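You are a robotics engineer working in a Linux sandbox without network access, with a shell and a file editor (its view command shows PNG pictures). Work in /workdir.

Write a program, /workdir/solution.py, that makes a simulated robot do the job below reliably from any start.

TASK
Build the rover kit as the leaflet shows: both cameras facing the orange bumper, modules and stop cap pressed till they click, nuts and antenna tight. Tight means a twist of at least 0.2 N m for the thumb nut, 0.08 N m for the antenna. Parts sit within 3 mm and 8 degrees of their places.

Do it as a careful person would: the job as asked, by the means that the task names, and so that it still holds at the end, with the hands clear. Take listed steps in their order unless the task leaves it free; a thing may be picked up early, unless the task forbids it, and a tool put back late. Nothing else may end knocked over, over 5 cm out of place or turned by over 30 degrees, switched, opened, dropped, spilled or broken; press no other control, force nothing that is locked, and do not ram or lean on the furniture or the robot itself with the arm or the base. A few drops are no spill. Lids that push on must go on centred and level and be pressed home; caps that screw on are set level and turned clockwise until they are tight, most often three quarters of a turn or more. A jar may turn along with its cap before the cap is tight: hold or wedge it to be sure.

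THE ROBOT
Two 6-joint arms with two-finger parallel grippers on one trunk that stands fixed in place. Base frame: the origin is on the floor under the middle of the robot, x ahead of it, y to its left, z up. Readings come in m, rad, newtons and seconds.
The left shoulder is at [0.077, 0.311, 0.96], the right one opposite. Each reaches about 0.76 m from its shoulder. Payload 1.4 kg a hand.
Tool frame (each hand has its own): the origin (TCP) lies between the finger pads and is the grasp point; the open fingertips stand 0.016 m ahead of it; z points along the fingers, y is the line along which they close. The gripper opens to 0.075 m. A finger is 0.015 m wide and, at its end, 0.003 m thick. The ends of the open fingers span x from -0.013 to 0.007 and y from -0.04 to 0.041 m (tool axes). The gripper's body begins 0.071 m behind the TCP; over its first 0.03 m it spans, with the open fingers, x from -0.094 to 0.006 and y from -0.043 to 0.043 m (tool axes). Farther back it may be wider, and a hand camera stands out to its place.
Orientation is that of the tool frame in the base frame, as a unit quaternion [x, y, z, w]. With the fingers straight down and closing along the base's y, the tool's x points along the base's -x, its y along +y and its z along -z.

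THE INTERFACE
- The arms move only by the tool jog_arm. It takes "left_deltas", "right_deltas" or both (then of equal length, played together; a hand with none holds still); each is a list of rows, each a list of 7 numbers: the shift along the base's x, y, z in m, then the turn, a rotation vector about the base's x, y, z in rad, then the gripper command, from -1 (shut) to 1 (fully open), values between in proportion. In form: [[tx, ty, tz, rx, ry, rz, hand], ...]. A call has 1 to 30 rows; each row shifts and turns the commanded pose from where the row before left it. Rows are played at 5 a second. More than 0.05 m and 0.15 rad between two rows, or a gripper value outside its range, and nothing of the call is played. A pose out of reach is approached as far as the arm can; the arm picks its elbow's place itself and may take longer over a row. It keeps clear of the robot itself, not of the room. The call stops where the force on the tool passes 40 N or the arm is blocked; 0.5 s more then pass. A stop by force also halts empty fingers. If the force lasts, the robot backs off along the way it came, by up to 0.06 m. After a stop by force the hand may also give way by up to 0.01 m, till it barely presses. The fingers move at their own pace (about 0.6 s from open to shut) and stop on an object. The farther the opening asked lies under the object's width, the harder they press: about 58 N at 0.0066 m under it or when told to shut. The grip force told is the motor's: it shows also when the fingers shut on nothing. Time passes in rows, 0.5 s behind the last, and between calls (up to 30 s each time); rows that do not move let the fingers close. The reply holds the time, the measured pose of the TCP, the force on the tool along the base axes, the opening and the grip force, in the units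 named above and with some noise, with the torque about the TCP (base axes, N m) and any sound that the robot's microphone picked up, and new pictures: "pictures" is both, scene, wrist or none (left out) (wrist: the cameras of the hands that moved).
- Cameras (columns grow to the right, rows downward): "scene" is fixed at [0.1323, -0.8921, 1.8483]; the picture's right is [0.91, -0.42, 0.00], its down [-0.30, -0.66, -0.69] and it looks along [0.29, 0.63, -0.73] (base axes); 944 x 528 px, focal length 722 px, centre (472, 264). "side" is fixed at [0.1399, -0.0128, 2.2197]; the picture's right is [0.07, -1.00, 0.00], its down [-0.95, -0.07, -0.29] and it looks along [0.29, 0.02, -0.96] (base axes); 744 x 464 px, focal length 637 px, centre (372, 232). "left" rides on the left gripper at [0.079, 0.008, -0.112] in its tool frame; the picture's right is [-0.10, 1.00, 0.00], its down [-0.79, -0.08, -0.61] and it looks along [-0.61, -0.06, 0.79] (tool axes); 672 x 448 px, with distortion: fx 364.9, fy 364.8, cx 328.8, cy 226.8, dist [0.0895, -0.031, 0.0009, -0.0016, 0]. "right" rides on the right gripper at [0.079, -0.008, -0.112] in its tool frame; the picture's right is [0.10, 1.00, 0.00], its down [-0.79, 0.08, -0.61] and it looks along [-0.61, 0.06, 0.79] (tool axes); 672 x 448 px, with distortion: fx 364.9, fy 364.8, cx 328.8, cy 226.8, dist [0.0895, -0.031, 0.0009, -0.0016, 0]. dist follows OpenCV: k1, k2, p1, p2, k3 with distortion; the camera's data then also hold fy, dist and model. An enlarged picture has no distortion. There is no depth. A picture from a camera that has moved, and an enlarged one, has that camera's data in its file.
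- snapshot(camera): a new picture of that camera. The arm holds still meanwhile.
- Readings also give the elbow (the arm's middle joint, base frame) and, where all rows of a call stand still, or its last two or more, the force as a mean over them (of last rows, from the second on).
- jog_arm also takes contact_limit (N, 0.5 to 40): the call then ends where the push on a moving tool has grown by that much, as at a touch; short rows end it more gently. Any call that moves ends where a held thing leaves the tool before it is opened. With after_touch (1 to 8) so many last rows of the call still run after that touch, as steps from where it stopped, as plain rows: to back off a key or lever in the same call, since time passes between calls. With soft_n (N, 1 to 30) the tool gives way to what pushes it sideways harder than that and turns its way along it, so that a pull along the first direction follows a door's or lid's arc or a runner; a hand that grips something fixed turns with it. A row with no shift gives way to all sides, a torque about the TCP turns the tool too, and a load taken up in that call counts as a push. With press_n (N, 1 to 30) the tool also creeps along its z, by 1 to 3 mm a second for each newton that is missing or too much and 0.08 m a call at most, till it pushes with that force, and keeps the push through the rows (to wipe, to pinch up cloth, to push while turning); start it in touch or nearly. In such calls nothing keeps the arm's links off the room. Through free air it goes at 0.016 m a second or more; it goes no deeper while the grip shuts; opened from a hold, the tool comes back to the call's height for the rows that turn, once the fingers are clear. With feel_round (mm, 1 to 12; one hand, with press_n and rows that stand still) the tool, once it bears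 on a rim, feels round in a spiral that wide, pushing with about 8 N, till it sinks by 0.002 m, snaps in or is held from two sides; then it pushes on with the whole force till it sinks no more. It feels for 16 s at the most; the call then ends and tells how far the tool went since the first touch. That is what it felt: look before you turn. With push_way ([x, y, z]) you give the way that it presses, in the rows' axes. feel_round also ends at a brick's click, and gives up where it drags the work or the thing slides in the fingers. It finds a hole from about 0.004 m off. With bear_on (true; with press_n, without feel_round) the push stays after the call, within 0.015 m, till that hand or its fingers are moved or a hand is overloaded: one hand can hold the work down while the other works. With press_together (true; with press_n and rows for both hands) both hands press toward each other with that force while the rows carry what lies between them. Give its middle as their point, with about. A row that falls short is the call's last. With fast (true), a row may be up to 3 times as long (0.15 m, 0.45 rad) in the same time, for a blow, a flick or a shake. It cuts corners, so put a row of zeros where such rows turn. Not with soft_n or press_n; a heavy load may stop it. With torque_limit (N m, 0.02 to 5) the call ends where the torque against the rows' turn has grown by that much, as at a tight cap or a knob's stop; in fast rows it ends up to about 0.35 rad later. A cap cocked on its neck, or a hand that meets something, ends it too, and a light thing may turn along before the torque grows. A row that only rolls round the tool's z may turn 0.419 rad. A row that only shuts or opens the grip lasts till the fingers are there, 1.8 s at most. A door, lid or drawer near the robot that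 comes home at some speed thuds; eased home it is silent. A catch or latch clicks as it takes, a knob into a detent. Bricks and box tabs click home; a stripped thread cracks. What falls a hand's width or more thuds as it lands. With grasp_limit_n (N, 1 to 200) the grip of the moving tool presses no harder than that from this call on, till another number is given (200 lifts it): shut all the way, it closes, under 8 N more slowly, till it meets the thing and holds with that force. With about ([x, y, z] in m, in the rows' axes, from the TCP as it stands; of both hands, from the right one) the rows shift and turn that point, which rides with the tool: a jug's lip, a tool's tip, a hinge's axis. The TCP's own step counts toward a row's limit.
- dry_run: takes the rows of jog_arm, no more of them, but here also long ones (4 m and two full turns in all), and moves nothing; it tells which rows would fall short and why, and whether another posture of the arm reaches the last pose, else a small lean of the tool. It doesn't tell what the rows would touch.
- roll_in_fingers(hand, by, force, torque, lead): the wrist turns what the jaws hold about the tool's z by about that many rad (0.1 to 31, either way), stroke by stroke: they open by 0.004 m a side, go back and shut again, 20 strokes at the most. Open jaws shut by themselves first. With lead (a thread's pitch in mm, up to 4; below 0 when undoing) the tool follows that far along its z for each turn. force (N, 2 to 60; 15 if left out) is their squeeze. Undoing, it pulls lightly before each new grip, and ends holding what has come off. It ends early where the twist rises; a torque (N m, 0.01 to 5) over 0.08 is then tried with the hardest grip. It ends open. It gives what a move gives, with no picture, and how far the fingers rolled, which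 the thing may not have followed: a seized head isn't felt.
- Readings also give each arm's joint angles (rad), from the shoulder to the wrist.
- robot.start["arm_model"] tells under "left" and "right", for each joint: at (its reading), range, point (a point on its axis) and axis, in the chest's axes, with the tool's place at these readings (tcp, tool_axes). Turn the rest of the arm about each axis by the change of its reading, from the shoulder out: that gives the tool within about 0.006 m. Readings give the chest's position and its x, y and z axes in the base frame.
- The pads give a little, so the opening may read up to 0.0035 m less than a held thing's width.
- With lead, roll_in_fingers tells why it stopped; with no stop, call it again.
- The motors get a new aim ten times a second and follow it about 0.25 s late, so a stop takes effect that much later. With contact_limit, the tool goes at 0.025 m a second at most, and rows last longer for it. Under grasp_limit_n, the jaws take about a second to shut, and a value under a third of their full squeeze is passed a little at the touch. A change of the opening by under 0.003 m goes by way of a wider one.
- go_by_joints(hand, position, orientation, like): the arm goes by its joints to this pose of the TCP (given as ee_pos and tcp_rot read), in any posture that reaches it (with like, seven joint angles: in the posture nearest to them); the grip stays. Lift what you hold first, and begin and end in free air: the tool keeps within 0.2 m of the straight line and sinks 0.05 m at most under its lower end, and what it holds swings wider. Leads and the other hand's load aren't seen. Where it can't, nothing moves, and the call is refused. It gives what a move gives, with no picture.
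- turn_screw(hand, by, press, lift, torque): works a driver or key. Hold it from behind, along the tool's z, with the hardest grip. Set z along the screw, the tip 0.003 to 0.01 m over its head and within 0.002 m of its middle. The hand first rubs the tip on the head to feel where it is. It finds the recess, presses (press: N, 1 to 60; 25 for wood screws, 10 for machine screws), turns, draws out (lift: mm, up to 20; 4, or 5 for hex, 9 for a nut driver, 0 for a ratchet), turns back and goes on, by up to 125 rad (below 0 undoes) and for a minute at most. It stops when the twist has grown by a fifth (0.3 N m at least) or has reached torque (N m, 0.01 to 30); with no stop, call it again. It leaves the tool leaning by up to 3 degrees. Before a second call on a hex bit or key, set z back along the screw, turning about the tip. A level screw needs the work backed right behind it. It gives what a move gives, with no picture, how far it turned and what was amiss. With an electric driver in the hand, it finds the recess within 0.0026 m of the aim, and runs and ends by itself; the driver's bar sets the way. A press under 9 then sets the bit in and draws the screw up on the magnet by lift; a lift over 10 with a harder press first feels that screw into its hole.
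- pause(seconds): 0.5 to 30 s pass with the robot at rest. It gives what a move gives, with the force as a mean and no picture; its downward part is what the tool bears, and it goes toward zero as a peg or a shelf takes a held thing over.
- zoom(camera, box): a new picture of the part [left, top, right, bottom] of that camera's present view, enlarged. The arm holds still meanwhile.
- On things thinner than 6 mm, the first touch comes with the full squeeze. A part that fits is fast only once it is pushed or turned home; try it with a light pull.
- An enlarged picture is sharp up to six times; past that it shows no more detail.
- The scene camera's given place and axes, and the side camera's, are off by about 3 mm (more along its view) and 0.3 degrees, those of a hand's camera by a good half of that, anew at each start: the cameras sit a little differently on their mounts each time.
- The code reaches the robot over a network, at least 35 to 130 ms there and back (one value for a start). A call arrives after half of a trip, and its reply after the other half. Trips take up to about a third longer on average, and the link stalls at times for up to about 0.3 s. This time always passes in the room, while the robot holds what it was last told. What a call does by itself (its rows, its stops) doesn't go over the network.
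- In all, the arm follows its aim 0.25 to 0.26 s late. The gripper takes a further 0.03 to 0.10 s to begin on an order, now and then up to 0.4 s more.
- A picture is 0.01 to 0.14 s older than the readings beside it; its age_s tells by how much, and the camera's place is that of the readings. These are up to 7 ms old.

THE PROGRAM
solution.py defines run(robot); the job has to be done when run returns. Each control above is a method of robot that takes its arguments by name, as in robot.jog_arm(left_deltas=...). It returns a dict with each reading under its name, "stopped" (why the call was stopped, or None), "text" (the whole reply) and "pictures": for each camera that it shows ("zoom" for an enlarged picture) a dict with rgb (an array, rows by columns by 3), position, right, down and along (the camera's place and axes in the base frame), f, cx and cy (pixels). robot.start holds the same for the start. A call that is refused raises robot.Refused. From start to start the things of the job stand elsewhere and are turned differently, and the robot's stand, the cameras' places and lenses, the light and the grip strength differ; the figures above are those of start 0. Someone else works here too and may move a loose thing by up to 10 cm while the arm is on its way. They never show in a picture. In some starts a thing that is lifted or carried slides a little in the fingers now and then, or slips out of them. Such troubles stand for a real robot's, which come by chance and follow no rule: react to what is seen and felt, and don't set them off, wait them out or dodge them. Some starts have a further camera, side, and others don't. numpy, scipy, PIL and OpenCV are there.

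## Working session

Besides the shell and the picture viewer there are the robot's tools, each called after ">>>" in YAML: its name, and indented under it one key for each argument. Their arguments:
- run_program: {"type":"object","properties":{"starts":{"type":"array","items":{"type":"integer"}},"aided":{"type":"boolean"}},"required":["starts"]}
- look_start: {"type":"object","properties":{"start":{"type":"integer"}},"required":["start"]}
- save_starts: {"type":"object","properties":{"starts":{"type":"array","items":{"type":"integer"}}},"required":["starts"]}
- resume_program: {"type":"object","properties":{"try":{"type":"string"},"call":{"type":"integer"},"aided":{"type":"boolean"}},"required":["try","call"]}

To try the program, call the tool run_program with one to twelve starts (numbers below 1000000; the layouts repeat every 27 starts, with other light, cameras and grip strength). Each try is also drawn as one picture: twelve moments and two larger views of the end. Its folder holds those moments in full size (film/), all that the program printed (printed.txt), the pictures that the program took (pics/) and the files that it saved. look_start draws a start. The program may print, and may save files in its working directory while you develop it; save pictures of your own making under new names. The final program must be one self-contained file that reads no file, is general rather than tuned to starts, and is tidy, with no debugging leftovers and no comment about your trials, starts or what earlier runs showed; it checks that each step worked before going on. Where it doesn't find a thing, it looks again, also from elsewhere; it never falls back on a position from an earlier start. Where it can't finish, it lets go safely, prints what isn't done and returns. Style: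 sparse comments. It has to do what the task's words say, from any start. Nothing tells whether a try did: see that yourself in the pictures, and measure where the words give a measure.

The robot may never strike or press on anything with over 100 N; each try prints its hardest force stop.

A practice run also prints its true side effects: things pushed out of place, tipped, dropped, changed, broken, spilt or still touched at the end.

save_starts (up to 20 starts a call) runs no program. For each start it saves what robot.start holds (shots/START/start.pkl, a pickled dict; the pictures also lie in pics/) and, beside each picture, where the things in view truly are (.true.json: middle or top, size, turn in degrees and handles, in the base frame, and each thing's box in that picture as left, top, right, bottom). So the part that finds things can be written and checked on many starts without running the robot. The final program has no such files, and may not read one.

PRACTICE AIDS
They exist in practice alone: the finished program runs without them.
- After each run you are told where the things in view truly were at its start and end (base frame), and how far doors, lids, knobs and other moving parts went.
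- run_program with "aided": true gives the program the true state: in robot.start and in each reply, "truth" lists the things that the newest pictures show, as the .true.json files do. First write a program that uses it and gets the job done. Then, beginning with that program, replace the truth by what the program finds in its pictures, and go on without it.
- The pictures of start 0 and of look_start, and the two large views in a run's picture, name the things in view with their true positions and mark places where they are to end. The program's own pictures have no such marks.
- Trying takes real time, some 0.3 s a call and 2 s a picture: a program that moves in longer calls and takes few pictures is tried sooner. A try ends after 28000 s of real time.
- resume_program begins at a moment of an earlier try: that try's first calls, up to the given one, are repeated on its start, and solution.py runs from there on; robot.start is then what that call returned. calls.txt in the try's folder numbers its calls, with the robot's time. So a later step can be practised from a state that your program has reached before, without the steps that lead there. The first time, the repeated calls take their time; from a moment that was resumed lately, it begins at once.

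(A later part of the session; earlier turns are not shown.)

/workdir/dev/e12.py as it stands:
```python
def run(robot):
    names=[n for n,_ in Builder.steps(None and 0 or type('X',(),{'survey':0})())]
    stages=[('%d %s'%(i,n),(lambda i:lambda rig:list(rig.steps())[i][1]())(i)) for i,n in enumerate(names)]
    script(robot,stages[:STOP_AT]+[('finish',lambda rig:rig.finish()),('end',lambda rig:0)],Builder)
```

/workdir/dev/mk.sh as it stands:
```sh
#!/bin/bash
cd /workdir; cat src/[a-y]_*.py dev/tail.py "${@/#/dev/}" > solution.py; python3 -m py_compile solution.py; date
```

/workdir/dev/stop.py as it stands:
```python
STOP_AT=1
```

```bash
cd /workdir; cat src/h_work.py dev/mock.py dev/dv.py dev/ck.sh
```

```text
# ---------------------------------------------------------------- picking up and setting on

SLIDERS = ('computer', 'lidar', 'battery', 'driver', 'stereo camera')


def down(force):
    return np.array([0, 0, -force, 0, 0, 0])


class Worker(Finder):
    def pick(self, hand, part, G, width):
        hold = inv(G) @ part.T

        def goal(z):
            return shifted(part.T @ inv(hold), z * UP)

        self.make_way(hand, goal(0.02))
        self.travel(hand, goal(0.03), opening(width))
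        if self.sight([hand], part, 2.0) < SEEN:
            raise Lost(f'the {part.name} is not where it was')
        self.move(hand, goal(0.015), 0.008)
        self.settle(hand, goal(0.015), 1.5 * MM, 2)
        self.move(hand, goal(0), 0.006)
        self.settle(hand, goal(0), 1.5 * MM, 2)
        self.grip(hand, 0)
        if not max(-0.005, -0.7 * width) < hand.width - width < 0.003:
            self.grip(hand, opening(width))
            self.move(hand, goal(0.035), 0.01)
            raise Lost(f'the fingers missed the {part.name}')
        self.belief.attach(part, hand.tool)
        hand.held, hand.span = part, hand.width
        self.belief.loosen(part, np.array([0.7 * MM, MM, 0.7 * MM, DEG, DEG, DEG]), axes=hand.T)
        self.move(hand, shifted(hand.T, 0.028 * UP), 0.008)

    def relax(self, hand):
        self.follow(hand, [hand.T] * 2, down(0))

    def release(self, hand, host):
        self.belief.attach(hand.held, host)
        hand.held = None
        self.follow(hand, [hand.T] * 2, down(0.4))
        self.grip(hand, min(OPEN, hand.width + (0.009 if hand.width > 0.005 else 0.005)))

    def rise(self, hand, height=0.025):
        self.move(hand, shifted(hand.T, height * UP), 0.008)

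    def jostle(self):
        self.belief.loosen(self.named('base'), spread(0.4, 0, 0, 0.25))

    def off(self, part, seat):
        """How far a part's foot lies from a seat, in base axes."""
        return gap(seat.T, part.T)

    def over(self, part, seat, height):
        return shifted(seat.T, height * UP) @ inv(part.local)

    def astray(self, part, seat):
        d = self.off(part, seat)
        return np.linalg.norm(d[:2]) + abs(d[5]) * part.model.radius * 0.6 * (part.name not in ROUND) + 0.015 * np.linalg.norm(d[3:5])

    def carry(self, hand, part, seat, entry):
        """Takes the held part to just over its seat, with the other hand looking on."""
        G = self.stance(hand, part, part.local, seat.T, entry + 0.008, hand.width + 3 * MM, -9)[1]
        if part.name in ROUND:
            seat.put(pose(seat.T[:3, 3], turn(UP * wrap(yaw_of(G @ part.local) - yaw_of(seat.T))) @ seat.T[:3, :3]))
        poses = [shifted(G, z * UP) for z in (0, entry / 2, entry + 0.02, entry)]
        other = self.other(hand)
        V = self.vantage(other, part, poses)
        if np.abs(gap(other.T, V)).max() > 0.005:
            self.travel(other, V)
        self.travel(hand, poses[2])

    def align(self, hand, part, seat, height):
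        """Brings the held part over its seat by sight, coming down to this height."""
        for look in range(4):
            before = self.off(part, seat)
            self.watch(self.hands, part, 0.2 if look else 1.0)
            if look and np.linalg.norm((self.off(part, seat) - before)[:2]) < 1.5 * MM:
                break
            self.move(hand, self.over(part, seat, height + 0.003), 0.005)
        for _ in range(2):
            if self.astray(part, seat) < MM:
                break
            self.move(hand, self.over(part, seat, height), 0.005)

    def wiggle(self, hand, goal, radius, force):
        """Comes down to a pose, pushes lightly and circles there."""
        way = steps(hand.T, goal, 0.002) + [goal]
        circle = [s * np.array([np.cos(a), np.sin(a), 0]) for s, a in zip(np.linspace(0.5, 1.1, 10), np.arange(10))] + [np.zeros(3)]
        pushes = [down(0)] * len(way) + [np.r_[0.2 * radius * c, 0, 0, 0] + down(force * min(1, (i + 1) / 4)) for i, c in enumerate(circle)]
        self.follow(hand, way + [shifted(goal, radius * MM * c) for c in circle], np.array(pushes))
        self.jostle()

    def enter(self, hand, part, seat, entry):
        """Gets the held part started on its seat."""
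        for attempt in range(3):
            self.align(hand, part, seat, entry + 0.003)
            for radius in (1.3, 2.0, 3.0):
                self.wiggle(hand, self.over(part, seat, entry - MM), radius, 1.0 + radius / 3)
                if radius > 1.5 or self.off(part, seat)[2] > entry - 0.0045:
                    self.watch(self.hands, part, 0.5)
                if self.off(part, seat)[2] < entry - 0.003:
                    return
            self.relax(hand)
            self.move(hand, self.over(part, seat, entry + 0.012), 0.005)
        raise Failed(f'the {part.name} does not go on')

    def press(self, hand, part, seat):
        """Pushes the held part home, harder if it should click and has not."""
        goal = self.over(part, seat, 0)
        path = steps(hand.T, goal, 0.008)
        self.follow(hand, path + [goal] * 2, np.array([down(0)] * len(path) + [down(1), down(2)]))
        for force in (3.5, 6):
            if part.name in CLICKS and not self.clicked and (force < 4 or part.name != 'stereo camera'):
                self.follow(hand, [goal] * 3, down(force))
        self.jostle()

    def set_down(self, hand, part, spot):
        self.carry(hand, part, spot, 0.003)
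        self.watch(self.hands, part, 1.0)
        self.move(hand, self.over(part, spot, 0.004), 0.006)
        self.follow(hand, [self.over(part, spot, 0)] * 3, np.array([down(0), down(0.5), down(1)]))
        self.release(hand, spot.parent)
        self.rise(hand)
        self.belief.loosen(part, spread(1, 2, 2, 0))
        self.belief.know(part, flat(*part.local[:2, 3], spot.local[2, 3], yaw_of(part.local)), spread(50, 0.1, 0.1, 50))

    def spots(self, part):
        """Free places where a part could be set down, the nearest first."""
        deck, spots = self.named('top deck'), []
        if deck.parent and part.model.radius < 0.025:
            spots += [Frame(flat(x * MM, y * MM, 5 * MM), deck) for x, y in ((-38, -12), (-42, -55), (36, -5), (0, -72))]
        turns = [0] if part.name in ROUND else [0, 35, -35]
        bench = [flat(x, y, BENCH, yaw_of(part.T) + a * DEG) for x in np.arange(0.45, 0.63, 0.04) for y in np.arange(-0.4, 0.45, 0.05) for a in turns]
        spots += [Frame(T) for T in sorted(bench, key=lambda T: np.linalg.norm(gap(part.T, T) * (1, 1, 0, 0, 0, 0.08)))]
        others = [b for b in self.parts if b is not part]
        return [s for s in spots if clearance([Body('', part.model, shifted(s.T, 0.012 * UP))], others, 0.01) > 0.008]

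    def relay(self, part, goal, rise):
        """Sets a part down where a hand can take it on to its goal."""
        if self.plan(part, part.T, 0.02)[0] < 0.25:
            return False
        for spot in self.spots(part)[:80]:
            if self.ease_from(part, spot.T, goal, rise) > 0.45:
                ease, hand, G, width = self.plan(part, spot.T, 0.02)
                if ease > 0.35:
                    self.pick(hand, part, G, width)
                    self.set_down(hand, part, spot)
                    return True
        return False

    def drag(self, part, goal, rise):
        """Slides a flat part over the bench under two fingertips, to where it can be picked up."""
        hand = self.left if part.T[1, 3] > 0 else self.right
        top = part.model.corners[:, 2].max() * UP
        width = 1.2 * part.model.corners[:, 1].max() + 0.012
        others = [b for b in self.parts if b is not part]
        for spot in [s for s in self.spots(part) if s.parent is None][:80]:
            poses = [part.T] + steps(part.T, spot.T, 0.012, 0.08)
            if clearance([Body('', part.model, T) for T in poses[3:]], others, 0.01) > 0.006 and self.ease_from(part, spot.T, goal, rise) > 0.55:
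                ease, path = self.touch(hand, [(apply(part.T, top), poses)], part, width)
                if ease > 0.3:
                    break
        else:
            return False
        hold = inv(part.T) @ path[0]
        self.make_way(hand, *path[::4])
        self.travel(hand, shifted(path[0], 0.025 * UP), width)
        if self.sight([hand], part, 2.0) < SEEN:
            raise Lost(f'the {part.name} is not where it was')
        path = [T @ hold for T in [part.T] + steps(part.T, spot.T, 0.012, 0.08)]
        self.move(hand, shifted(path[0], 0.003 * UP), 0.008)
        self.follow(hand, [path[0]] * 3, np.array([down(1), down(3), down(4)]))
        hold = inv(hand.T) @ part.T
        self.follow(hand, path, np.r_[2.5 * unit(path[-1][:3, 3] - path[0][:3, 3]), 0, 0, 0] + down(4))
        self.relax(hand)
        T = hand.T @ hold
        part.local = flat(*T[:2, 3], BENCH, yaw_of(T))
        self.rise(hand, 0.04)
        self.sight([hand], part, 5.0)
        return True

    def fetch(self, part, goal, rise):
        """Picks a part up with the hand that can take it to its goal; gives that hand."""
        for _ in range(3):
            ease, hand, G, width = self.plan(part, goal, rise)
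            if ease > 0.28 or not (part.name in SLIDERS and self.drag(part, goal, rise) or self.relay(part, goal, rise)):
                break
        if hand is None:
            raise Failed(f'the {part.name} is out of reach')
        self.pick(hand, part, G, width)
        return hand

    def lean_on(self, hand, G, force):
        self.travel(hand, shifted(G, 0.022 * UP), 0.008)
        self.move(hand, shifted(G, 0.003 * UP), 0.008)
        self.follow(hand, [G] * 4, np.outer((0, 0.3, 0.7, 1), down(force)))

    def tap(self, part):
        """Presses on a part with the fingertips till it clicks; the other hand keeps a loose deck from tipping."""
        top = apply(part.T, part.model.corners[:, 2].max() * UP)
        hand = max(self.hands, key=lambda h: self.touch(h, [(top, [part.T])], part, 0.008)[0] + 0.3 * (np.linalg.norm(h.T[:3, 3] - top) < 0.08))
        path = self.touch(hand, [(top, [part.T])], part, 0.008)[1]
        if path is None:
            raise Failed(f'the top of the {part.name} is out of reach')
        G, other, deck, hold = path[0], self.other(hand), part.parent, None
        self.make_way(hand, G)
        if part.name == 'stereo camera':
            points = [(apply(deck.T, np.array(p) * MM), [deck.T]) for p in ((-40.5, 44, 16.7), (40.5, 44, 16.7), (-58, 45, 4.7), (58, 45, 4.7))]
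            hold = self.touch(other, points, deck, 0.008, hand.shape() + hand.shape(G) + hand.shape(shifted(G, 0.03 * UP)))[1]
            if hold:
                self.lean_on(other, hold[0], 6)
        self.lean_on(hand, G, 2)
        for force in (4, 7):
            if not self.clicked:
                self.follow(hand, [G] * 4, down(force))
        for force in () if hold else (12, 20):
            if not self.clicked:
                self.play({hand: [hand.order] * 10}, press_n=force, push_way=[0, 0, -1])
        for h in [hand, other] if hold else [hand]:
            self.relax(h)
            self.rise(h)
        self.jostle()
        self.sight([hand], part, 0.5, 1, 0.5)

    def screw(self, part, seat):
        """Runs a nut or the antenna down stroke by stroke, with a grip that slips, and then tightens it."""
        squeeze, torque = THREADS[part.name]
        hand, arc = max(((h, self.arc(h, part, seat.T)) for h in self.hands), key=lambda a: len(a[1]) + 3 * (self.near(a[0], part)))
        if len(arc) < 4:
            raise Failed(f'there is no room to turn the {part.name}')
        arc = [inv(seat.T) @ G for G in arc]
        wide = opening(GRIPS[part.name][0][1] * MM)

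        def stroke():
            return [shifted(seat.T @ G, max(0, self.off(part, seat)[2]) * UP) for G in arc]

        self.make_way(hand, *stroke()[::2])
        if not self.near(hand, part):
            self.travel(hand, shifted(stroke()[len(arc) // 2], 0.025 * UP), wide)
            self.sight([hand], part, 0.5, 0.5)
            self.move(hand, stroke()[len(arc) // 2], 0.008)
        stalled = False
        for count in range(70):
            poses = stroke()
            at = int(np.argmin([np.linalg.norm(gap(hand.T, G)[3:]) for G in poses]))
            self.play({hand: [wide] + hand.orders(steps(hand.T, poses[at], 0.006)[:-1] + poses[at::-1])})
            hand.learn()
            if count % 2 == 0 or stalled:
                self.jostle()
                self.sight([hand], part, 0.2, 0.6, 0.3)
            poses, height = stroke(), self.off(part, seat)[2]
            self.settle(hand, poses[0], 2 * MM, 3)
            if stalled or height < 0.2 * MM:
                self.grip(hand, 0, 2.5 * squeeze)
                slow = [G for A, B in zip(poses, poses[1:8]) for G in steps(A, B, 0.01, 0.036)]
                if not self.follow(hand, slow, down(0), torque_limit=torque) and 'torque' in self.reply['stopped'] and height < 1.2 * MM:
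                    break
                stalled = False
            else:
                orders = hand.orders(poses[1:], down(0.6 * (height > 0.004)))
                stalled = not self.play({hand: [0.0] + orders}, grasp_limit_n=squeeze, torque_limit=0.5 * torque)
        else:
            raise Failed(f'the {part.name} does not get tight')
        self.grip(hand, wide)
        self.rise(hand)

    def near(self, hand, part):
        return np.linalg.norm(hand.T[:3, 3] - part.T[:3, 3]) < 0.04

    def seat(self, name, index):
        host, places, entry = SEATS[name]
        return Frame(pose(np.array(places[index]) * MM), self.named(host)), entry * MM

    def mount(self, part, seat, entry):
        hand = self.holder(part) or self.fetch(part, seat.T, entry + 0.008)
        self.carry(hand, part, seat, entry)
        self.clicked = False
        self.enter(hand, part, seat, entry)
        if part.name not in THREADS:
            self.press(hand, part, seat)
        self.release(hand, seat.parent)
        if part.name not in THREADS:
            self.rise(hand)
        self.sight(self.hands, part, 1, 1.5, 1)

    def fasten(self, part, seat):
        if part.name in THREADS:
            self.screw(part, seat)
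        elif part.name in CLICKS and not self.clicked:
            self.tap(part)
import sys,pickle,os,time
import numpy as np
src=open('/workdir/solution.py').read()
os.makedirs('/tmp/mock',exist_ok=True); os.chdir('/tmp/mock')
exec(compile(src,'/workdir/solution.py','exec'))
STOP={}
wrap_method(Worker,'pick',lambda self,hand,part,G,width:STOP.update({hand.side:width}))
def fit(*a,**k): return []
DBG['quiet']=True
class Mock:
    class Refused(Exception): pass
    def __init__(s,n):
        s.start=pickle.load(open(f'/workdir/shots/{n}/start.pkl','rb')); s.t=0; s.calls=0; s.pics=0
        s.T={h:pose(s.start[h+'_ee_pos'],Rotation.from_quat(s.start[h+'_tcp_rot']).as_matrix()) for h in('left','right')}
        s.mount={h:inv(s.T[h])@camera_pose(s.start['pictures'][h]) for h in s.T}; s.w={h:0.075 for h in s.T}
    def reply(s):
        r=dict(stopped=None,time=round(s.t,1),text='',pictures={}); s.calls+=1
        for h,T in s.T.items():
            g=1 if h=='left' else -1
            q,m=inverse(shifted(T,-np.array([0.06,0.3*g,0.96])))
            if m<0: print('OUT OF REACH',h,q,m)
            q=q*(-g,1,1,1,g,-g)+(0,0,np.pi/2,0,np.pi/2,0)
            r.update({h+'_ee_pos':list(T[:3,3]),h+'_tcp_rot':list(Rotation.from_matrix(T[:3,:3]).as_quat()),h+'_joint angles':list(np.insert(q,2,0)),h+'_grip_width':s.w[h],h+'_contact_force':[0,0,0],h+'_moment':[0,0,0],h+'_finger_force':0})
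        return r
    def jog_arm(s,**k):
        for h in s.T:
            rows=k.get(h+'_deltas',[]); assert len(rows)<=30
            for r in rows:
                assert np.linalg.norm(r[:3])<=0.05 and np.linalg.norm(r[3:6])<=0.15
                s.T[h]=pose(s.T[h][:3,3]+r[:3],turn(r[3:6])@s.T[h][:3,:3]); s.w[h]=max((r[6]+1)/2*0.075,STOP.get(h,0.008) if r[6]<-0.99 else 0)
        s.t+=0.5+0.2*max(len(k.get(h+'_deltas',[])) for h in s.T)
        return s.reply()
    def pause(s,seconds): s.t+=seconds; return s.reply()
    def zoom(s,camera,box):
        p=dict(s.start['pictures'][camera]); s.pics+=1
        H,W=p['rgb'].shape[:2]; assert 0<=box[0]<box[2]<=W and 0<=box[1]<box[3]<=H,box
        if camera in s.T:
            C=s.T[camera]@s.mount[camera]; p.update(position=C[:3,3],right=C[:3,0],down=C[:3,1],along=C[:3,2])
        k=W/(box[2]-box[0]); p.update(f=p['f']*k,cx=(p['cx']-box[0])*k,cy=(p['cy']-box[1])*k,rgb=p['rgb']*0+128); p.pop('dist',0)
        return dict(pictures={'zoom':p},stopped=None)
if __name__=='__main__':
    m=Mock(int(sys.argv[1])); t=time.time(); run(m); print('sim',m.t,'calls',m.calls,'pics',m.pics,'cpu',time.time()-t)
import glob, pickle, json, sys, time
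_src=''.join(open(f).read() for f in sorted(glob.glob('/workdir/src/[a-y]_*.py')))
exec(compile(_src,'src','exec'))
np.set_printoptions(precision=4,suppress=True,linewidth=170)
def draw(view,edges=None,bodies=None,scene=None,k=1,gamma=1.0):
    im=cv2.resize((255*(view.rgb/255.)**gamma).astype(np.uint8),None,fx=k,fy=k,interpolation=cv2.INTER_CUBIC)
    if bodies is not None: edges=[Edges(view,b,scene or bodies) for b in bodies]
    for e in edges:
        if e.view is not view or not len(e): continue
        s=e.support() if hasattr(e,'found') else np.ones(len(e))
        for uv,w in zip(e.place(),s):
            cv2.circle(im,tuple(int(x) for x in ((uv+0.5)*k-0.5)*16),14,(0,255,255) if w>0.4 else (255,0,255),-1,cv2.LINE_AA,4)
    return im
def sheet(ims,cols,fn='/tmp/m.png'):
    h=max(i.shape[0] for i in ims);w=max(i.shape[1] for i in ims)
    ims=[np.pad(i,((0,h-i.shape[0]),(0,w-i.shape[1]),(0,0))) for i in ims]
    while len(ims)%cols: ims.append(ims[0]*0)
    cv2.imwrite(fn,np.vstack([np.hstack(ims[i:i+cols]) for i in range(0,len(ims),cols)])[...,::-1])
NAMES={'rover base':'base','rover battery':'battery','rover computer':'computer','camera mast':'mast','motor driver':'driver','thumb nut':'nut'}
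def truth(s):
    seen={}
    for c in ['scene','side','left','right']:
        for t in json.load(open(f'/workdir/shots/{s}/pics/000_{c}.true.json'))['things']: seen[(t['name'],tuple(t['centre']))]=t
    return [(NAMES.get(t['name'],t['name']),flat(t['centre'][0],t['centre'][1],t['foot_top_z'][0],t['yaw']*DEG)) for t in seen.values()]
def tcp(r,h): return pose(r[h+'_ee_pos'],Rotation.from_quat(r[h+'_tcp_rot']).as_matrix())
#!/bin/bash
# ck.sh RUN CALL -> dev/ck.py
python3 -c "
import base64,sys
print('CK='+repr(base64.b85encode(open('/workdir/runs/$1/ck_%04d.pkl'%$2,'rb').read()).decode()))" > /workdir/dev/ck.py; ls -la /workdir/dev/ck.py
```

```bash
cd /workdir; dev/mk.sh stop.py e12.py
```

```text
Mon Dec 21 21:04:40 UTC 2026
```

>>> run_program:
  starts: [1,2,10,12]

```text
start 1: the program ran to its end; ended at 78 s after 37 calls; force stops 0; side effects: none; picture: runs/017_start1/film.png
truly, at the start (base frame, m): rover base middle [0.623, 0.044, 0.82], turned -94.0 degrees; short spacer middle [0.473, 0.202, 0.766], turned -92.0 degrees; long spacer middle [0.469, 0.067, 0.773], turned -92.0 degrees; short spacer middle [0.472, 0.157, 0.766], turned -92.0 degrees; long spacer middle [0.467, 0.022, 0.773], turned -92.0 degrees; short spacer middle [0.47, 0.112, 0.766], turned -92.0 degrees; long spacer middle [0.466, -0.023, 0.773], turned -92.0 degrees; plywood deck middle [0.668, 0.268, 0.764], turned -90.0 degrees; top deck middle [0.665, -0.2, 0.767], turned -87.0 degrees; rover battery middle [0.5, 0.32, 0.753], turned -89.0 degrees; rover computer middle [0.654, 0.417, 0.753], turned -97.0 degrees; camera mast middle [0.463, -0.121, 0.799], turned -92.0 degrees; motor driver middle [0.559, 0.427, 0.752], turned -57.0 degrees;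 stereo camera middle [0.442, -0.217, 0.753], turned -96.0 degrees; thumb nut middle [0.48, -0.311, 0.748], turned -157.0 degrees; thumb nut middle [0.512, -0.365, 0.748], turned 166.0 degrees
truly, at the end (base frame, m): rover base middle [0.623, 0.044, 0.82], turned -94.0 degrees; short spacer middle [0.473, 0.202, 0.766], turned -92.0 degrees; long spacer middle [0.469, 0.067, 0.773], turned -92.0 degrees; short spacer middle [0.472, 0.157, 0.766], turned -92.0 degrees; long spacer middle [0.467, 0.022, 0.773], turned -92.0 degrees; short spacer middle [0.47, 0.112, 0.766], turned -92.0 degrees; long spacer middle [0.466, -0.023, 0.773], turned -92.0 degrees; plywood deck middle [0.668, 0.268, 0.764], turned -90.0 degrees; top deck middle [0.665, -0.2, 0.767], turned -87.0 degrees; rover battery middle [0.5, 0.32, 0.753], turned -89.0 degrees; rover computer middle [0.654, 0.417, 0.753], turned -97.0 degrees; camera mast middle [0.463, -0.121, 0.799], turned -92.0 degrees; motor driver middle [0.559, 0.427, 0.752], turned -57.0 degrees; stereo camera middle [0.442, -0.217, 0.753], turned -96.0 degrees; thumb nut middle [0.48, -0.311, 0.748], turned -157.0 degrees; thumb nut middle [0.512, -0.365, 0.748], turned 166.0 degrees
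T short spacer 469.1 156.7 747.8 -91.8
35/69 PART short spacer 467.6 111.8 747.9 -91.8
35/69 PART long spacer 466.2 66.9 747.8 -91.8
35/69 PART long spacer 464.9 22.0 747.9 -91.8
35/69 PART long spacer 463.5 -23.0 747.9 -91.8
35/69 PART antenna 462.0 -67.9 747.9 -91.8
35/69 PART mast 460.4 -120.6 747.8 -92.1
35/69 PART computer 650.8 416.5 740.0 -97.2
35/69 PART battery 497.3 319.2 740.0 -88.7
35/69 PART driver 556.5 426.2 740.0 -56.6
35/69 PART stereo camera 439.6 -217.4 740.0 -95.9
35/69 PART lidar 658.6 -357.1 740.0 -90.0
35/69 PART stop cap 504.3 -225.1 740.0 -90.0
35/69 PART nut 509.0 -364.5 740.0 -90.0
35/69 PART nut 563.1 -335.2 740.0 -90.0
35/69 PART nut 477.8 -310.5 740.0 -90.0
35/69 PART bars 665.4 266.9 740.0 -90.0
35/69 PART bars 661.8 -200.5 740.0 -86.8
35/69 ==== checkpoint finish
36/74     l move n 15 err 2.0 -2.6 0.9 -0.1 -0.3 -0.2 w 74.8
37/78     r move n 16 err -0.9 1.6 0.4 -0.0 -0.1 0.1 w 75.1
37/78 ==== checkpoint end
37/78 wall {'jog_arm': 26, 'zoom': 78} cpu 51

start 2: the program ran to its end; ended at 109 s after 46 calls; force stops 0; side effects: none; picture: runs/017_start2/film.png
truly, at the start (base frame, m): rover base middle [0.663, 0.039, 0.82], turned -79.0 degrees; short spacer middle [0.452, 0.189, 0.766], turned -83.0 degrees; long spacer middle [0.468, 0.055, 0.773], turned -83.0 degrees; short spacer middle [0.458, 0.144, 0.766], turned -83.0 degrees; long spacer middle [0.473, 0.01, 0.773], turned -83.0 degrees; short spacer middle [0.463, 0.099, 0.766], turned -83.0 degrees; long spacer middle [0.478, -0.035, 0.773], turned -83.0 degrees; plywood deck middle [0.69, 0.27, 0.764], turned -89.0 degrees; top deck middle [0.668, -0.188, 0.767], turned -90.0 degrees; rover battery middle [0.529, 0.343, 0.753], turned -96.0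 degrees; rover computer middle [0.677, 0.437, 0.753], turned -85.0 degrees; camera mast middle [0.489, -0.132, 0.799], turned -83.0 degrees; motor driver middle [0.45, 0.29, 0.752], turned -52.0 degrees; stereo camera middle [0.47, -0.253, 0.753], turned -85.0 degrees; thumb nut middle [0.494, -0.381, 0.748], turned -162.0 degrees; thumb nut middle [0.443, -0.328, 0.748], turned -175.0 degrees
truly, at the end (base frame, m): rover base middle [0.663, 0.039, 0.82], turned -79.0 degrees; short spacer middle [0.452, 0.189, 0.766], turned -83.0 degrees; long spacer middle [0.468, 0.055, 0.773], turned -83.0 degrees; short spacer middle [0.458, 0.144, 0.766], turned -83.0 degrees; long spacer middle [0.473, 0.01, 0.773], turned -83.0 degrees; short spacer middle [0.463, 0.099, 0.766], turned -83.0 degrees; long spacer middle [0.478, -0.035, 0.773], turned -83.0 degrees; plywood deck middle [0.69, 0.27, 0.764], turned -89.0 degrees; top deck middle [0.668, -0.188, 0.767], turned -90.0 degrees; rover battery middle [0.529, 0.343, 0.753], turned -96.0 degrees; rover computer middle [0.677, 0.437, 0.753], turned -85.0 degrees; camera mast middle [0.489, -0.132, 0.799], turned -83.0 degrees; motor driver middle [0.45, 0.29, 0.752], turned -52.0 degrees; stereo camera middle [0.47, -0.253, 0.753], turned -85.0 degrees; thumb nut middle [0.494, -0.381, 0.748], turned -162.0 degrees; thumb nut middle [0.443, -0.328, 0.748], turned -175.0 degrees
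42.2 747.9 -83.5
44/100 PART short spacer 463.9 97.5 747.9 -83.5
44/100 PART long spacer 468.9 52.9 747.9 -83.5
44/100 PART long spacer 474.1 8.2 747.9 -83.5
44/100 PART long spacer 479.1 -36.2 748.0 -83.5
44/100 PART antenna 484.1 -80.9 748.0 -83.5
44/100 PART mast 490.1 -133.4 748.0 -83.2
44/100 PART computer 679.2 434.1 740.0 -84.9
44/100 PART battery 531.5 340.4 740.0 -95.6
44/100 PART driver 451.9 287.9 740.1 -52.3
44/100 PART stereo camera 470.7 -254.3 740.0 -84.6
44/100 PART lidar 682.3 -348.3 740.0 -90.0
44/100 PART stop cap 519.1 -228.0 740.0 -90.0
44/100 PART nut 529.5 -328.5 740.0 -90.0
44/100 PART nut 494.1 -382.8 740.0 -90.0
44/100 PART nut 443.3 -329.0 740.0 -90.0
44/100 PART bars 691.3 266.9 740.0 -88.8
44/100 PART bars 668.3 -190.8 740.0 -90.1
44/100 ==== checkpoint finish
45/105     l move n 15 err -0.8 -0.6 1.0 -0.4 -0.2 -0.4 w 74.8
46/109     r move n 13 err -0.2 0.2 1.6 -0.0 -0.1 0.1 w 75.0
46/109 ==== checkpoint end
46/109 wall {'jog_arm': 27, 'zoom': 114} cpu 83

start 10: the program ran to its end; ended at 53 s after 33 calls; force stops 0; side effects: none; picture: runs/017_start10/film.png
truly, at the start (base frame, m): rover base middle [0.683, 0.042, 0.82], turned -97.0 degrees; short spacer middle [0.458, 0.201, 0.766], turned -84.0 degrees; long spacer middle [0.472, 0.066, 0.773], turned -84.0 degrees; short spacer middle [0.463, 0.156, 0.766], turned -84.0 degrees; long spacer middle [0.477, 0.022, 0.773], turned -84.0 degrees; short spacer middle [0.468, 0.111, 0.766], turned -84.0 degrees; long spacer middle [0.482, -0.023, 0.773], turned -84.0 degrees; plywood deck middle [0.68, 0.272, 0.764], turned -97.0 degrees; top deck middle [0.692, -0.188, 0.767], turned -99.0 degrees; rover battery middle [0.485, 0.292, 0.753], turned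 -119.0 degrees; rover computer middle [0.661, 0.433, 0.753], turned -86.0 degrees; camera mast middle [0.492, -0.121, 0.799], turned -84.0 degrees; motor driver middle [0.439, 0.377, 0.752], turned -93.0 degrees; stereo camera middle [0.465, -0.253, 0.753], turned -62.0 degrees; thumb nut middle [0.443, -0.346, 0.748], turned 147.0 degrees; thumb nut middle [0.534, -0.305, 0.748], turned -159.0 degrees
truly, at the end (base frame, m): rover base middle [0.683, 0.042, 0.82], turned -97.0 degrees; short spacer middle [0.458, 0.201, 0.766], turned -84.0 degrees; long spacer middle [0.472, 0.066, 0.773], turned -84.0 degrees; short spacer middle [0.463, 0.156, 0.766], turned -84.0 degrees; long spacer middle [0.477, 0.022, 0.773], turned -84.0 degrees; short spacer middle [0.468, 0.111, 0.766], turned -84.0 degrees; long spacer middle [0.482, -0.023, 0.773], turned -84.0 degrees; plywood deck middle [0.68, 0.272, 0.764], turned -97.0 degrees; top deck middle [0.692, -0.188, 0.767], turned -99.0 degrees; rover battery middle [0.485, 0.292, 0.753], turned -119.0 degrees; rover computer middle [0.661, 0.433, 0.753], turned -86.0 degrees; camera mast middle [0.492, -0.121, 0.799], turned -84.0 degrees; motor driver middle [0.439, 0.377, 0.752], turned -93.0 degrees; stereo camera middle [0.465, -0.253, 0.753], turned -62.0 degrees; thumb nut middle [0.443, -0.346, 0.748], turned 147.0 degrees; thumb nut middle [0.534, -0.305, 0.748], turned -159.0 degrees
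 PART short spacer 464.1 159.1 747.9 -83.8
31/47 PART short spacer 469.0 114.5 747.9 -83.8
31/47 PART long spacer 473.9 69.8 747.9 -83.8
31/47 PART long spacer 478.7 25.3 748.0 -83.8
31/47 PART long spacer 483.7 -19.4 748.0 -83.8
31/47 PART antenna 488.6 -63.9 748.1 -83.8
31/47 PART mast 494.3 -116.4 748.0 -83.6
31/47 PART computer 661.2 436.8 740.0 -85.9
31/47 PART battery 485.3 295.5 740.0 -118.4
31/47 PART driver 439.6 379.7 740.0 -92.3
31/47 PART stereo camera 467.3 -249.2 740.0 -61.4
31/47 PART lidar 786.8 -350.2 740.0 -90.0
31/47 PART stop cap 538.5 -233.3 740.0 -90.0
31/47 PART nut 537.0 -301.0 740.0 -90.0
31/47 PART nut 552.8 -350.4 740.0 -90.0
31/47 PART nut 445.7 -342.1 740.0 -90.0
31/47 PART bars 681.1 276.0 740.0 -96.7
31/47 PART bars 694.5 -184.0 740.0 -98.4
31/47 ==== checkpoint finish
32/49     l move n 2 err 0.3 -0.5 -2.0 -0.0 0.4 0.1 w 75.2
33/53     r move n 13 err 1.0 0.1 2.4 0.1 0.1 0.1 w 75.0
33/53 ==== checkpoint end
33/53 wall {'jog_arm': 27, 'zoom': 52} cpu 27

start 12: the program ran to its end; ended at 100 s after 44 calls; force stops 0; side effects: none; picture: runs/017_start12/film.png
truly, at the start (base frame, m): rover base middle [0.69, 0.049, 0.82], turned -88.0 degrees; short spacer middle [0.444, 0.203, 0.766], turned -85.0 degrees; long spacer middle [0.455, 0.068, 0.773], turned -85.0 degrees; short spacer middle [0.447, 0.158, 0.766], turned -85.0 degrees; long spacer middle [0.458, 0.024, 0.773], turned -85.0 degrees; short spacer middle [0.451, 0.113, 0.766], turned -85.0 degrees; long spacer middle [0.462, -0.021, 0.773], turned -85.0 degrees; plywood deck middle [0.668, 0.268, 0.764], turned -90.0 degrees; top deck middle [0.675, -0.187, 0.767], turned -91.0 degrees; rover battery middle [0.512, 0.309, 0.753], turned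 -121.0 degrees; rover computer middle [0.617, 0.436, 0.753], turned -100.0 degrees; camera mast middle [0.47, -0.119, 0.799], turned -85.0 degrees; motor driver middle [0.484, 0.415, 0.752], turned -108.0 degrees; stereo camera middle [0.438, -0.25, 0.753], turned -96.0 degrees; thumb nut middle [0.535, -0.381, 0.748], turned 169.0 degrees; thumb nut middle [0.626, -0.385, 0.748], turned -162.0 degrees
truly, at the end (base frame, m): rover base middle [0.69, 0.049, 0.82], turned -88.0 degrees; short spacer middle [0.444, 0.203, 0.766], turned -85.0 degrees; long spacer middle [0.455, 0.068, 0.773], turned -85.0 degrees; short spacer middle [0.447, 0.158, 0.766], turned -85.0 degrees; long spacer middle [0.458, 0.024, 0.773], turned -85.0 degrees; short spacer middle [0.451, 0.113, 0.766], turned -85.0 degrees; long spacer middle [0.462, -0.021, 0.773], turned -85.0 degrees; plywood deck middle [0.668, 0.268, 0.764], turned -90.0 degrees; top deck middle [0.675, -0.187, 0.767], turned -91.0 degrees; rover battery middle [0.512, 0.309, 0.753], turned -121.0 degrees; rover computer middle [0.617, 0.436, 0.753], turned -100.0 degrees; camera mast middle [0.47, -0.119, 0.799], turned -85.0 degrees; motor driver middle [0.484, 0.415, 0.752], turned -108.0 degrees; stereo camera middle [0.438, -0.25, 0.753], turned -96.0 degrees; thumb nut middle [0.535, -0.381, 0.748], turned 169.0 degrees; thumb nut middle [0.626, -0.385, 0.748], turned -162.0 degrees
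t spacer 447.4 157.6 747.9 -85.4
42/95 PART short spacer 451.1 112.7 747.9 -85.4
42/95 PART long spacer 454.6 67.8 747.9 -85.4
42/95 PART long spacer 458.2 22.8 747.9 -85.4
42/95 PART long spacer 461.8 -22.0 747.8 -85.4
42/95 PART antenna 465.4 -66.2 747.9 -85.4
42/95 PART mast 469.5 -118.9 747.8 -85.7
42/95 PART computer 617.3 436.1 740.0 -99.9
42/95 PART battery 512.3 308.6 739.9 -121.0
42/95 PART driver 483.4 415.2 740.1 -108.0
42/95 PART stereo camera 437.9 -251.0 740.0 -96.0
42/95 PART lidar 787.1 -364.6 740.0 -90.0
42/95 PART stop cap 530.2 -267.0 740.0 -90.0
42/95 PART nut 535.2 -381.1 740.0 -90.0
42/95 PART nut 625.9 -384.9 740.0 -90.0
42/95 PART nut 561.5 -327.0 740.0 -90.0
42/95 PART bars 668.1 267.5 740.0 -90.0
42/95 PART bars 674.5 -187.6 740.0 -91.1
42/95 ==== checkpoint finish
43/97     l move n 2 err -0.5 1.1 -1.5 -0.1 0.5 0.2 w 75.0
44/100     r move n 13 err 0.3 -1.7 -1.2 -0.4 -0.3 -0.0 w 75.0
44/100 ==== checkpoint end
44/100 wall {'jog_arm': 24, 'zoom': 100} cpu 76
```

```bash
cd /workdir; for s in 1 2 10 12; do echo == $s; grep -E "confirm|calibrate|offsets|FIND|FAILED" runs/017_start$s/printed.txt | cut -c1-330; done
```

```text
== 1
6/7   confirm base scene True at 621 41 740 yaw -94 | v6:0.79/724
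7/7   confirm plywood deck scene True at 666 265 756 yaw -90 | v7:0.78/579
15/7   confirm top deck scene True at 662 -203 756 yaw -87 | v8:0.66/428 v8:0.66/427 v8:0.31/429 v8:0.35/414 v8:0.35/427 v8:0.35/426 v8:0.36/415 v8:0.35/430 v9:0.07/426 v9:0.06/459 v9:0.09/451 v9:0.08/426 v9:0.05/426 v9:0.07/424 v9:0.12/418 v9:0.05/428 v10:0.07/430 v10:0.09/459 v10:0.06/427 v10:0.11/464 v10:0.09/425 v10:0.14/421
16/7   confirm rack scene True at 465 41 740 yaw -92 | v16:0.79/546
17/7   confirm computer scene True at 650 415 740 yaw -97 | v17:0.80/136
18/7   confirm battery scene True at 497 318 740 yaw -89 | v18:0.75/118
21/7   confirm driver scene True at 556 425 740 yaw -57 | v19:0.44/78 v20:0.46/78 v21:0.85/94
22/7   confirm stereo camera scene True at 439 -219 740 yaw -96 | v22:0.80/235
23/7   confirm lidar scene True at 658 -358 740 yaw -90 | v23:0.85/165
24/7   confirm stop cap scene True at 503 -225 740 yaw -90 | v24:0.84/66
25/7   confirm nut scene True at 508 -364 740 yaw -90 | v25:0.82/61
26/7   confirm nut scene True at 562 -335 740 yaw -90 | v26:0.83/59
27/7   confirm nut scene True at 476 -310 740 yaw -90 | v27:0.81/62
31/59   calibrate left v29 base 0.72/332 plywo 0.74/242 rack 0.61/65 short 0.84/36 short 0.85/38 short 0.85/40 long  0.65/39 compu 0.83/35 batte 0.81/89 drive 0.84/44
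31/59   calibrate left v31 base 0.72/478 top d 0.67/120 rack 0.72/149 long  0.72/41 long  0.72/31 long  0.76/27 anten 0.80/37 mast 0.67/58 stere 0.65/33 lidar 0.58/27
31/59   offsets [ 0.3 -0.  -0.3 -1.6 -1.2 -4.4]
35/69   calibrate right v33 base 0.70/281 top d 0.74/168 rack 0.58/99 anten 0.86/47 mast 0.66/96 stere 0.79/52 lidar 0.85/34 stop  0.80/43 nut 0.75/31 nut 0.78/27 nut 0.82/36
35/69   calibrate right v35 base 0.70/465 plywo 0.77/138 rack 0.35/79 long  0.78/30 long  0.76/37 long  0.73/40 anten 0.88/31
35/69   offsets [-0.1  0.4 -0.3  0.6 -0.4 -1.1]
== 2
13/7   confirm base scene True at 669 36 740 yaw -85 | v6:0.62/702 v6:0.63/691 v6:0.44/698 v6:0.43/707 v6:0.41/697 v6:0.35/701 v6:0.47/697 v6:0.35/682 v7:0.35/697 v7:0.39/741 v7:0.22/690 v7:0.17/671 v7:0.17/686 v7:0.23/695 v7:0.22/677 v7:0.18/675 v8:0.14/721 v8:0.16/746 v8:0.16/750 v8:0.15/674 v8:0.16/755 v8:0.13/699 v8:0.15/749
14/7   confirm plywood deck scene True at 696 266 756 yaw -89 | v14:0.77/618
22/7   confirm top deck scene True at 672 -192 756 yaw -90 | v15:0.67/433 v15:0.27/428 v15:0.58/438 v15:0.38/444 v15:0.39/438 v15:0.40/437 v15:0.40/442 v15:0.39/444 v16:0.08/446 v16:0.07/436 v16:0.07/411 v16:0.11/443 v16:0.08/442 v16:0.07/440 v16:0.09/469 v16:0.07/440 v17:0.08/435 v17:0.08/474 v17:0.07/443 v17:0.08/440 v17:0.07/
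23/7   confirm rack scene True at 475 27 740 yaw -84 | v23:0.75/645
24/7   confirm computer scene True at 682 433 740 yaw -85 | v24:0.71/134
25/7   confirm battery scene True at 534 339 740 yaw -96 | v25:0.76/114
28/7   confirm driver scene True at 455 287 740 yaw -52 | v26:0.40/83 v27:0.34/85 v28:0.82/96
29/7   confirm stereo camera scene True at 474 -255 740 yaw -85 | v29:0.74/223
30/7   confirm lidar scene True at 685 -348 740 yaw -90 | v30:0.85/174
33/7   confirm stop cap scene True at 522 -228 740 yaw -90 | v31:0.34/80 v32:0.34/81 v33:0.83/41
34/7   confirm nut scene True at 532 -328 740 yaw -90 | v34:0.80/59
35/7   confirm nut scene True at 497 -382 740 yaw -90 | v35:0.82/61
36/7   confirm nut scene True at 446 -328 740 yaw -90 | v36:0.80/62
40/91   calibrate left v38 base 0.58/257 plywo 0.77/225 top d 0.65/53 rack 0.65/106 short 0.85/38 short 0.86/38 short 0.86/37 long  0.74/36 compu 0.78/31 batte 0.82/71 drive 0.85/37
40/91   calibrate left v40 base 0.55/467 top d 0.69/98 rack 0.41/88 long  0.67/50 long  0.64/38 long  0.66/30 anten 0.82/44 mast 0.70/51 lidar 0.76/36
40/91   offsets [ 0.6  0.3 -0.5  1.6 -2.6 -1.5]
44/100   calibrate right v42 base 0.57/257 top d 0.74/185 rack 0.61/119 long  0.71/26 anten 0.86/72 mast 0.67/87 stere 0.73/152 lidar 0.86/43 stop  0.85/42 nut 0.84/31 nut 0.78/34
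44/100   calibrate right v44 base 0.57/530 plywo 0.74/114 top d 0.70/91 rack 0.72/38 short 0.81/32 compu 0.79/27 batte 0.84/42
44/100   offsets [-0.4  0.5  0.1  1.4  0.6  0.1]
== 10
6/7   confirm base scene True at 686 44 740 yaw -97 | v6:0.72/756 v6:0.44/713 v6:0.57/756 v6:0.38/725 v6:0.40/758 v6:0.44/716 v6:0.39/763 v6:0.33/687
7/7   confirm plywood deck scene True at 682 275 756 yaw -97 | v7:0.81/601
8/7   confirm top deck scene True at 696 -186 756 yaw -98 | v8:0.69/440 v8:0.41/430 v8:0.68/441 v8:0.41/434 v8:0.39/451 v8:0.40/450 v8:0.40/441 v8:0.40/445
9/7   confirm rack scene True at 477 43 740 yaw -84 | v9:0.75/539
10/7   confirm computer scene True at 662 435 740 yaw -86 | v10:0.76/140
11/7   confirm battery scene True at 485 294 740 yaw -118 | v11:0.78/120
14/7   confirm driver scene True at 439 378 740 yaw -92 | v12:0.48/76 v13:0.49/75 v14:0.86/92
15/7   confirm stereo camera scene True at 467 -251 740 yaw -61 | v15:0.74/142
16/7   confirm lidar scene True at 785 -351 740 yaw -90 | v16:0.83/166
19/7   confirm stop cap scene True at 537 -234 740 yaw -90 | v17:0.29/79 v18:0.35/78 v19:0.83/49
20/7   confirm nut scene True at 536 -301 740 yaw -90 | v20:0.80/62
21/7   confirm nut scene True at 551 -350 740 yaw -90 | v21:0.80/61
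22/7   confirm nut scene True at 444 -342 740 yaw -90 | v22:0.81/61
26/35   calibrate left v24 base 0.69/281 plywo 0.75/232 top d 0.64/50 rack 0.63/96 short 0.83/39 short 0.85/40 short 0.82/38 long  0.65/32 compu 0.84/50 batte 0.80/66
26/35   calibrate left v26 base 0.71/508 plywo 0.81/121 top d 0.66/136 rack 0.66/58 long  0.79/31 anten 0.84/57 mast 0.79/45 lidar 0.80/33 stop  0.81/34
26/35   offsets [-0.2  0.1 -0.1 -2.8  2.1 -0.2]
31/47   calibrate right v28 base 0.61/268 top d 0.71/174 rack 0.59/112 anten 0.87/73 mast 0.59/84 stere 0.76/115 lidar 0.78/50 stop  0.82/39 nut 0.82/28 nut 0.71/28
31/47   calibrate right v31 base 0.74/504 plywo 0.77/138 top d 0.74/95 rack 0.68/35 compu 0.87/27 batte 0.78/36
31/47   offsets [-0.6  0.1 -0.4  0.   2.2  2.7]
== 12
13/7   confirm base scene True at 693 44 740 yaw -88 | v6:0.67/716 v6:0.40/701 v6:0.35/743 v6:0.33/677 v6:0.30/770 v6:0.30/721 v6:0.31/785 v6:0.22/685 v7:0.39/694 v7:0.35/680 v7:0.17/731 v7:0.18/710 v7:0.19/760 v7:0.18/686 v7:0.15/766 v7:0.15/678 v8:0.38/661 v8:0.24/716 v8:0.19/735 v8:0.23/681 v8:0.15/770 v8:0.24/714 v8:0.28/691
14/7   confirm plywood deck scene True at 670 264 756 yaw -90 | v14:0.73/588
21/7   confirm top deck scene True at 677 -192 756 yaw -91 | v15:0.68/398 v15:0.34/432 v15:0.65/400 v15:0.38/405 v15:0.39/427 v15:0.38/412 v15:0.39/427 v15:0.40/427 v16:0.12/441 v16:0.07/446 v16:0.10/419 v16:0.10/428 v16:0.09/433 v16:0.12/443 v16:0.11/439 v16:0.13/431 v17:0.08/413 v17:0.08/407 v17:0.07/409 v17:0.10/396 v17:0.09/
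22/7   confirm rack scene True at 459 38 740 yaw -85 | v22:0.73/532
23/7   confirm computer scene True at 619 432 740 yaw -100 | v23:0.77/138
24/7   confirm battery scene True at 514 305 740 yaw -121 | v24:0.77/122
27/7   confirm driver scene True at 485 412 740 yaw -108 | v25:0.53/88 v26:0.25/99 v27:0.83/96
28/7   confirm stereo camera scene True at 440 -255 740 yaw -96 | v28:0.78/226
29/7   confirm lidar scene True at 790 -367 740 yaw -90 | v29:0.82/158
30/7   confirm stop cap scene True at 533 -269 740 yaw -90 | v30:0.85/78
31/7   confirm nut scene True at 538 -383 740 yaw -90 | v31:0.83/59
32/7   confirm nut scene True at 628 -386 740 yaw -90 | v32:0.83/58
33/7   confirm nut scene True at 564 -327 740 yaw -90 | v33:0.82/58
37/83   calibrate left v35 base 0.72/244 plywo 0.76/244 top d 0.52/33 rack 0.76/73 short 0.84/35 short 0.85/43 compu 0.78/65 batte 0.83/71 drive 0.86/51
37/83   calibrate left v37 base 0.73/517 plywo 0.80/90 top d 0.67/149 lidar 0.81/31
37/83   offsets [-0.1  0.2 -0.   0.5  1.7 -3. ]
42/95   calibrate right v39 base 0.58/216 top d 0.74/179 rack 0.71/110 anten 0.86/48 mast 0.59/95 stere 0.78/44 lidar 0.85/34 stop  0.82/43 nut 0.76/31 nut 0.75/27
42/95   calibrate right v42 base 0.74/512 plywo 0.76/153 top d 0.76/49 compu 0.86/39 batte 0.80/53
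42/95   offsets [ 0.1  0.3 -0.4  2.2 -1.2 -1. ]
```

```bash
cd /workdir; python3 dev/mont.py /tmp/m.png 2 900 runs/017_start2/v0006.jpg runs/017_start2/v0044.jpg runs/017_start10/v0016.jpg runs/017_start10/v0028.jpg; cat dev/mont.py
```

```text
import sys,cv2,numpy as np
out,cols,w=sys.argv[1],int(sys.argv[2]),int(sys.argv[3])
ims=[cv2.imread(f) for f in sys.argv[4:]]
ims=[cv2.resize(i,(w,int(i.shape[0]*w/i.shape[1])),interpolation=cv2.INTER_AREA) for i in ims]
h=max(i.shape[0] for i in ims)
ims=[np.pad(i,((0,h-i.shape[0]),(0,0),(0,0))) for i in ims]
while len(ims)%cols: ims.append(ims[0]*0)
cv2.imwrite(out,np.vstack([np.hstack(ims[i:i+cols]) for i in range(0,len(ims),cols)]))
```

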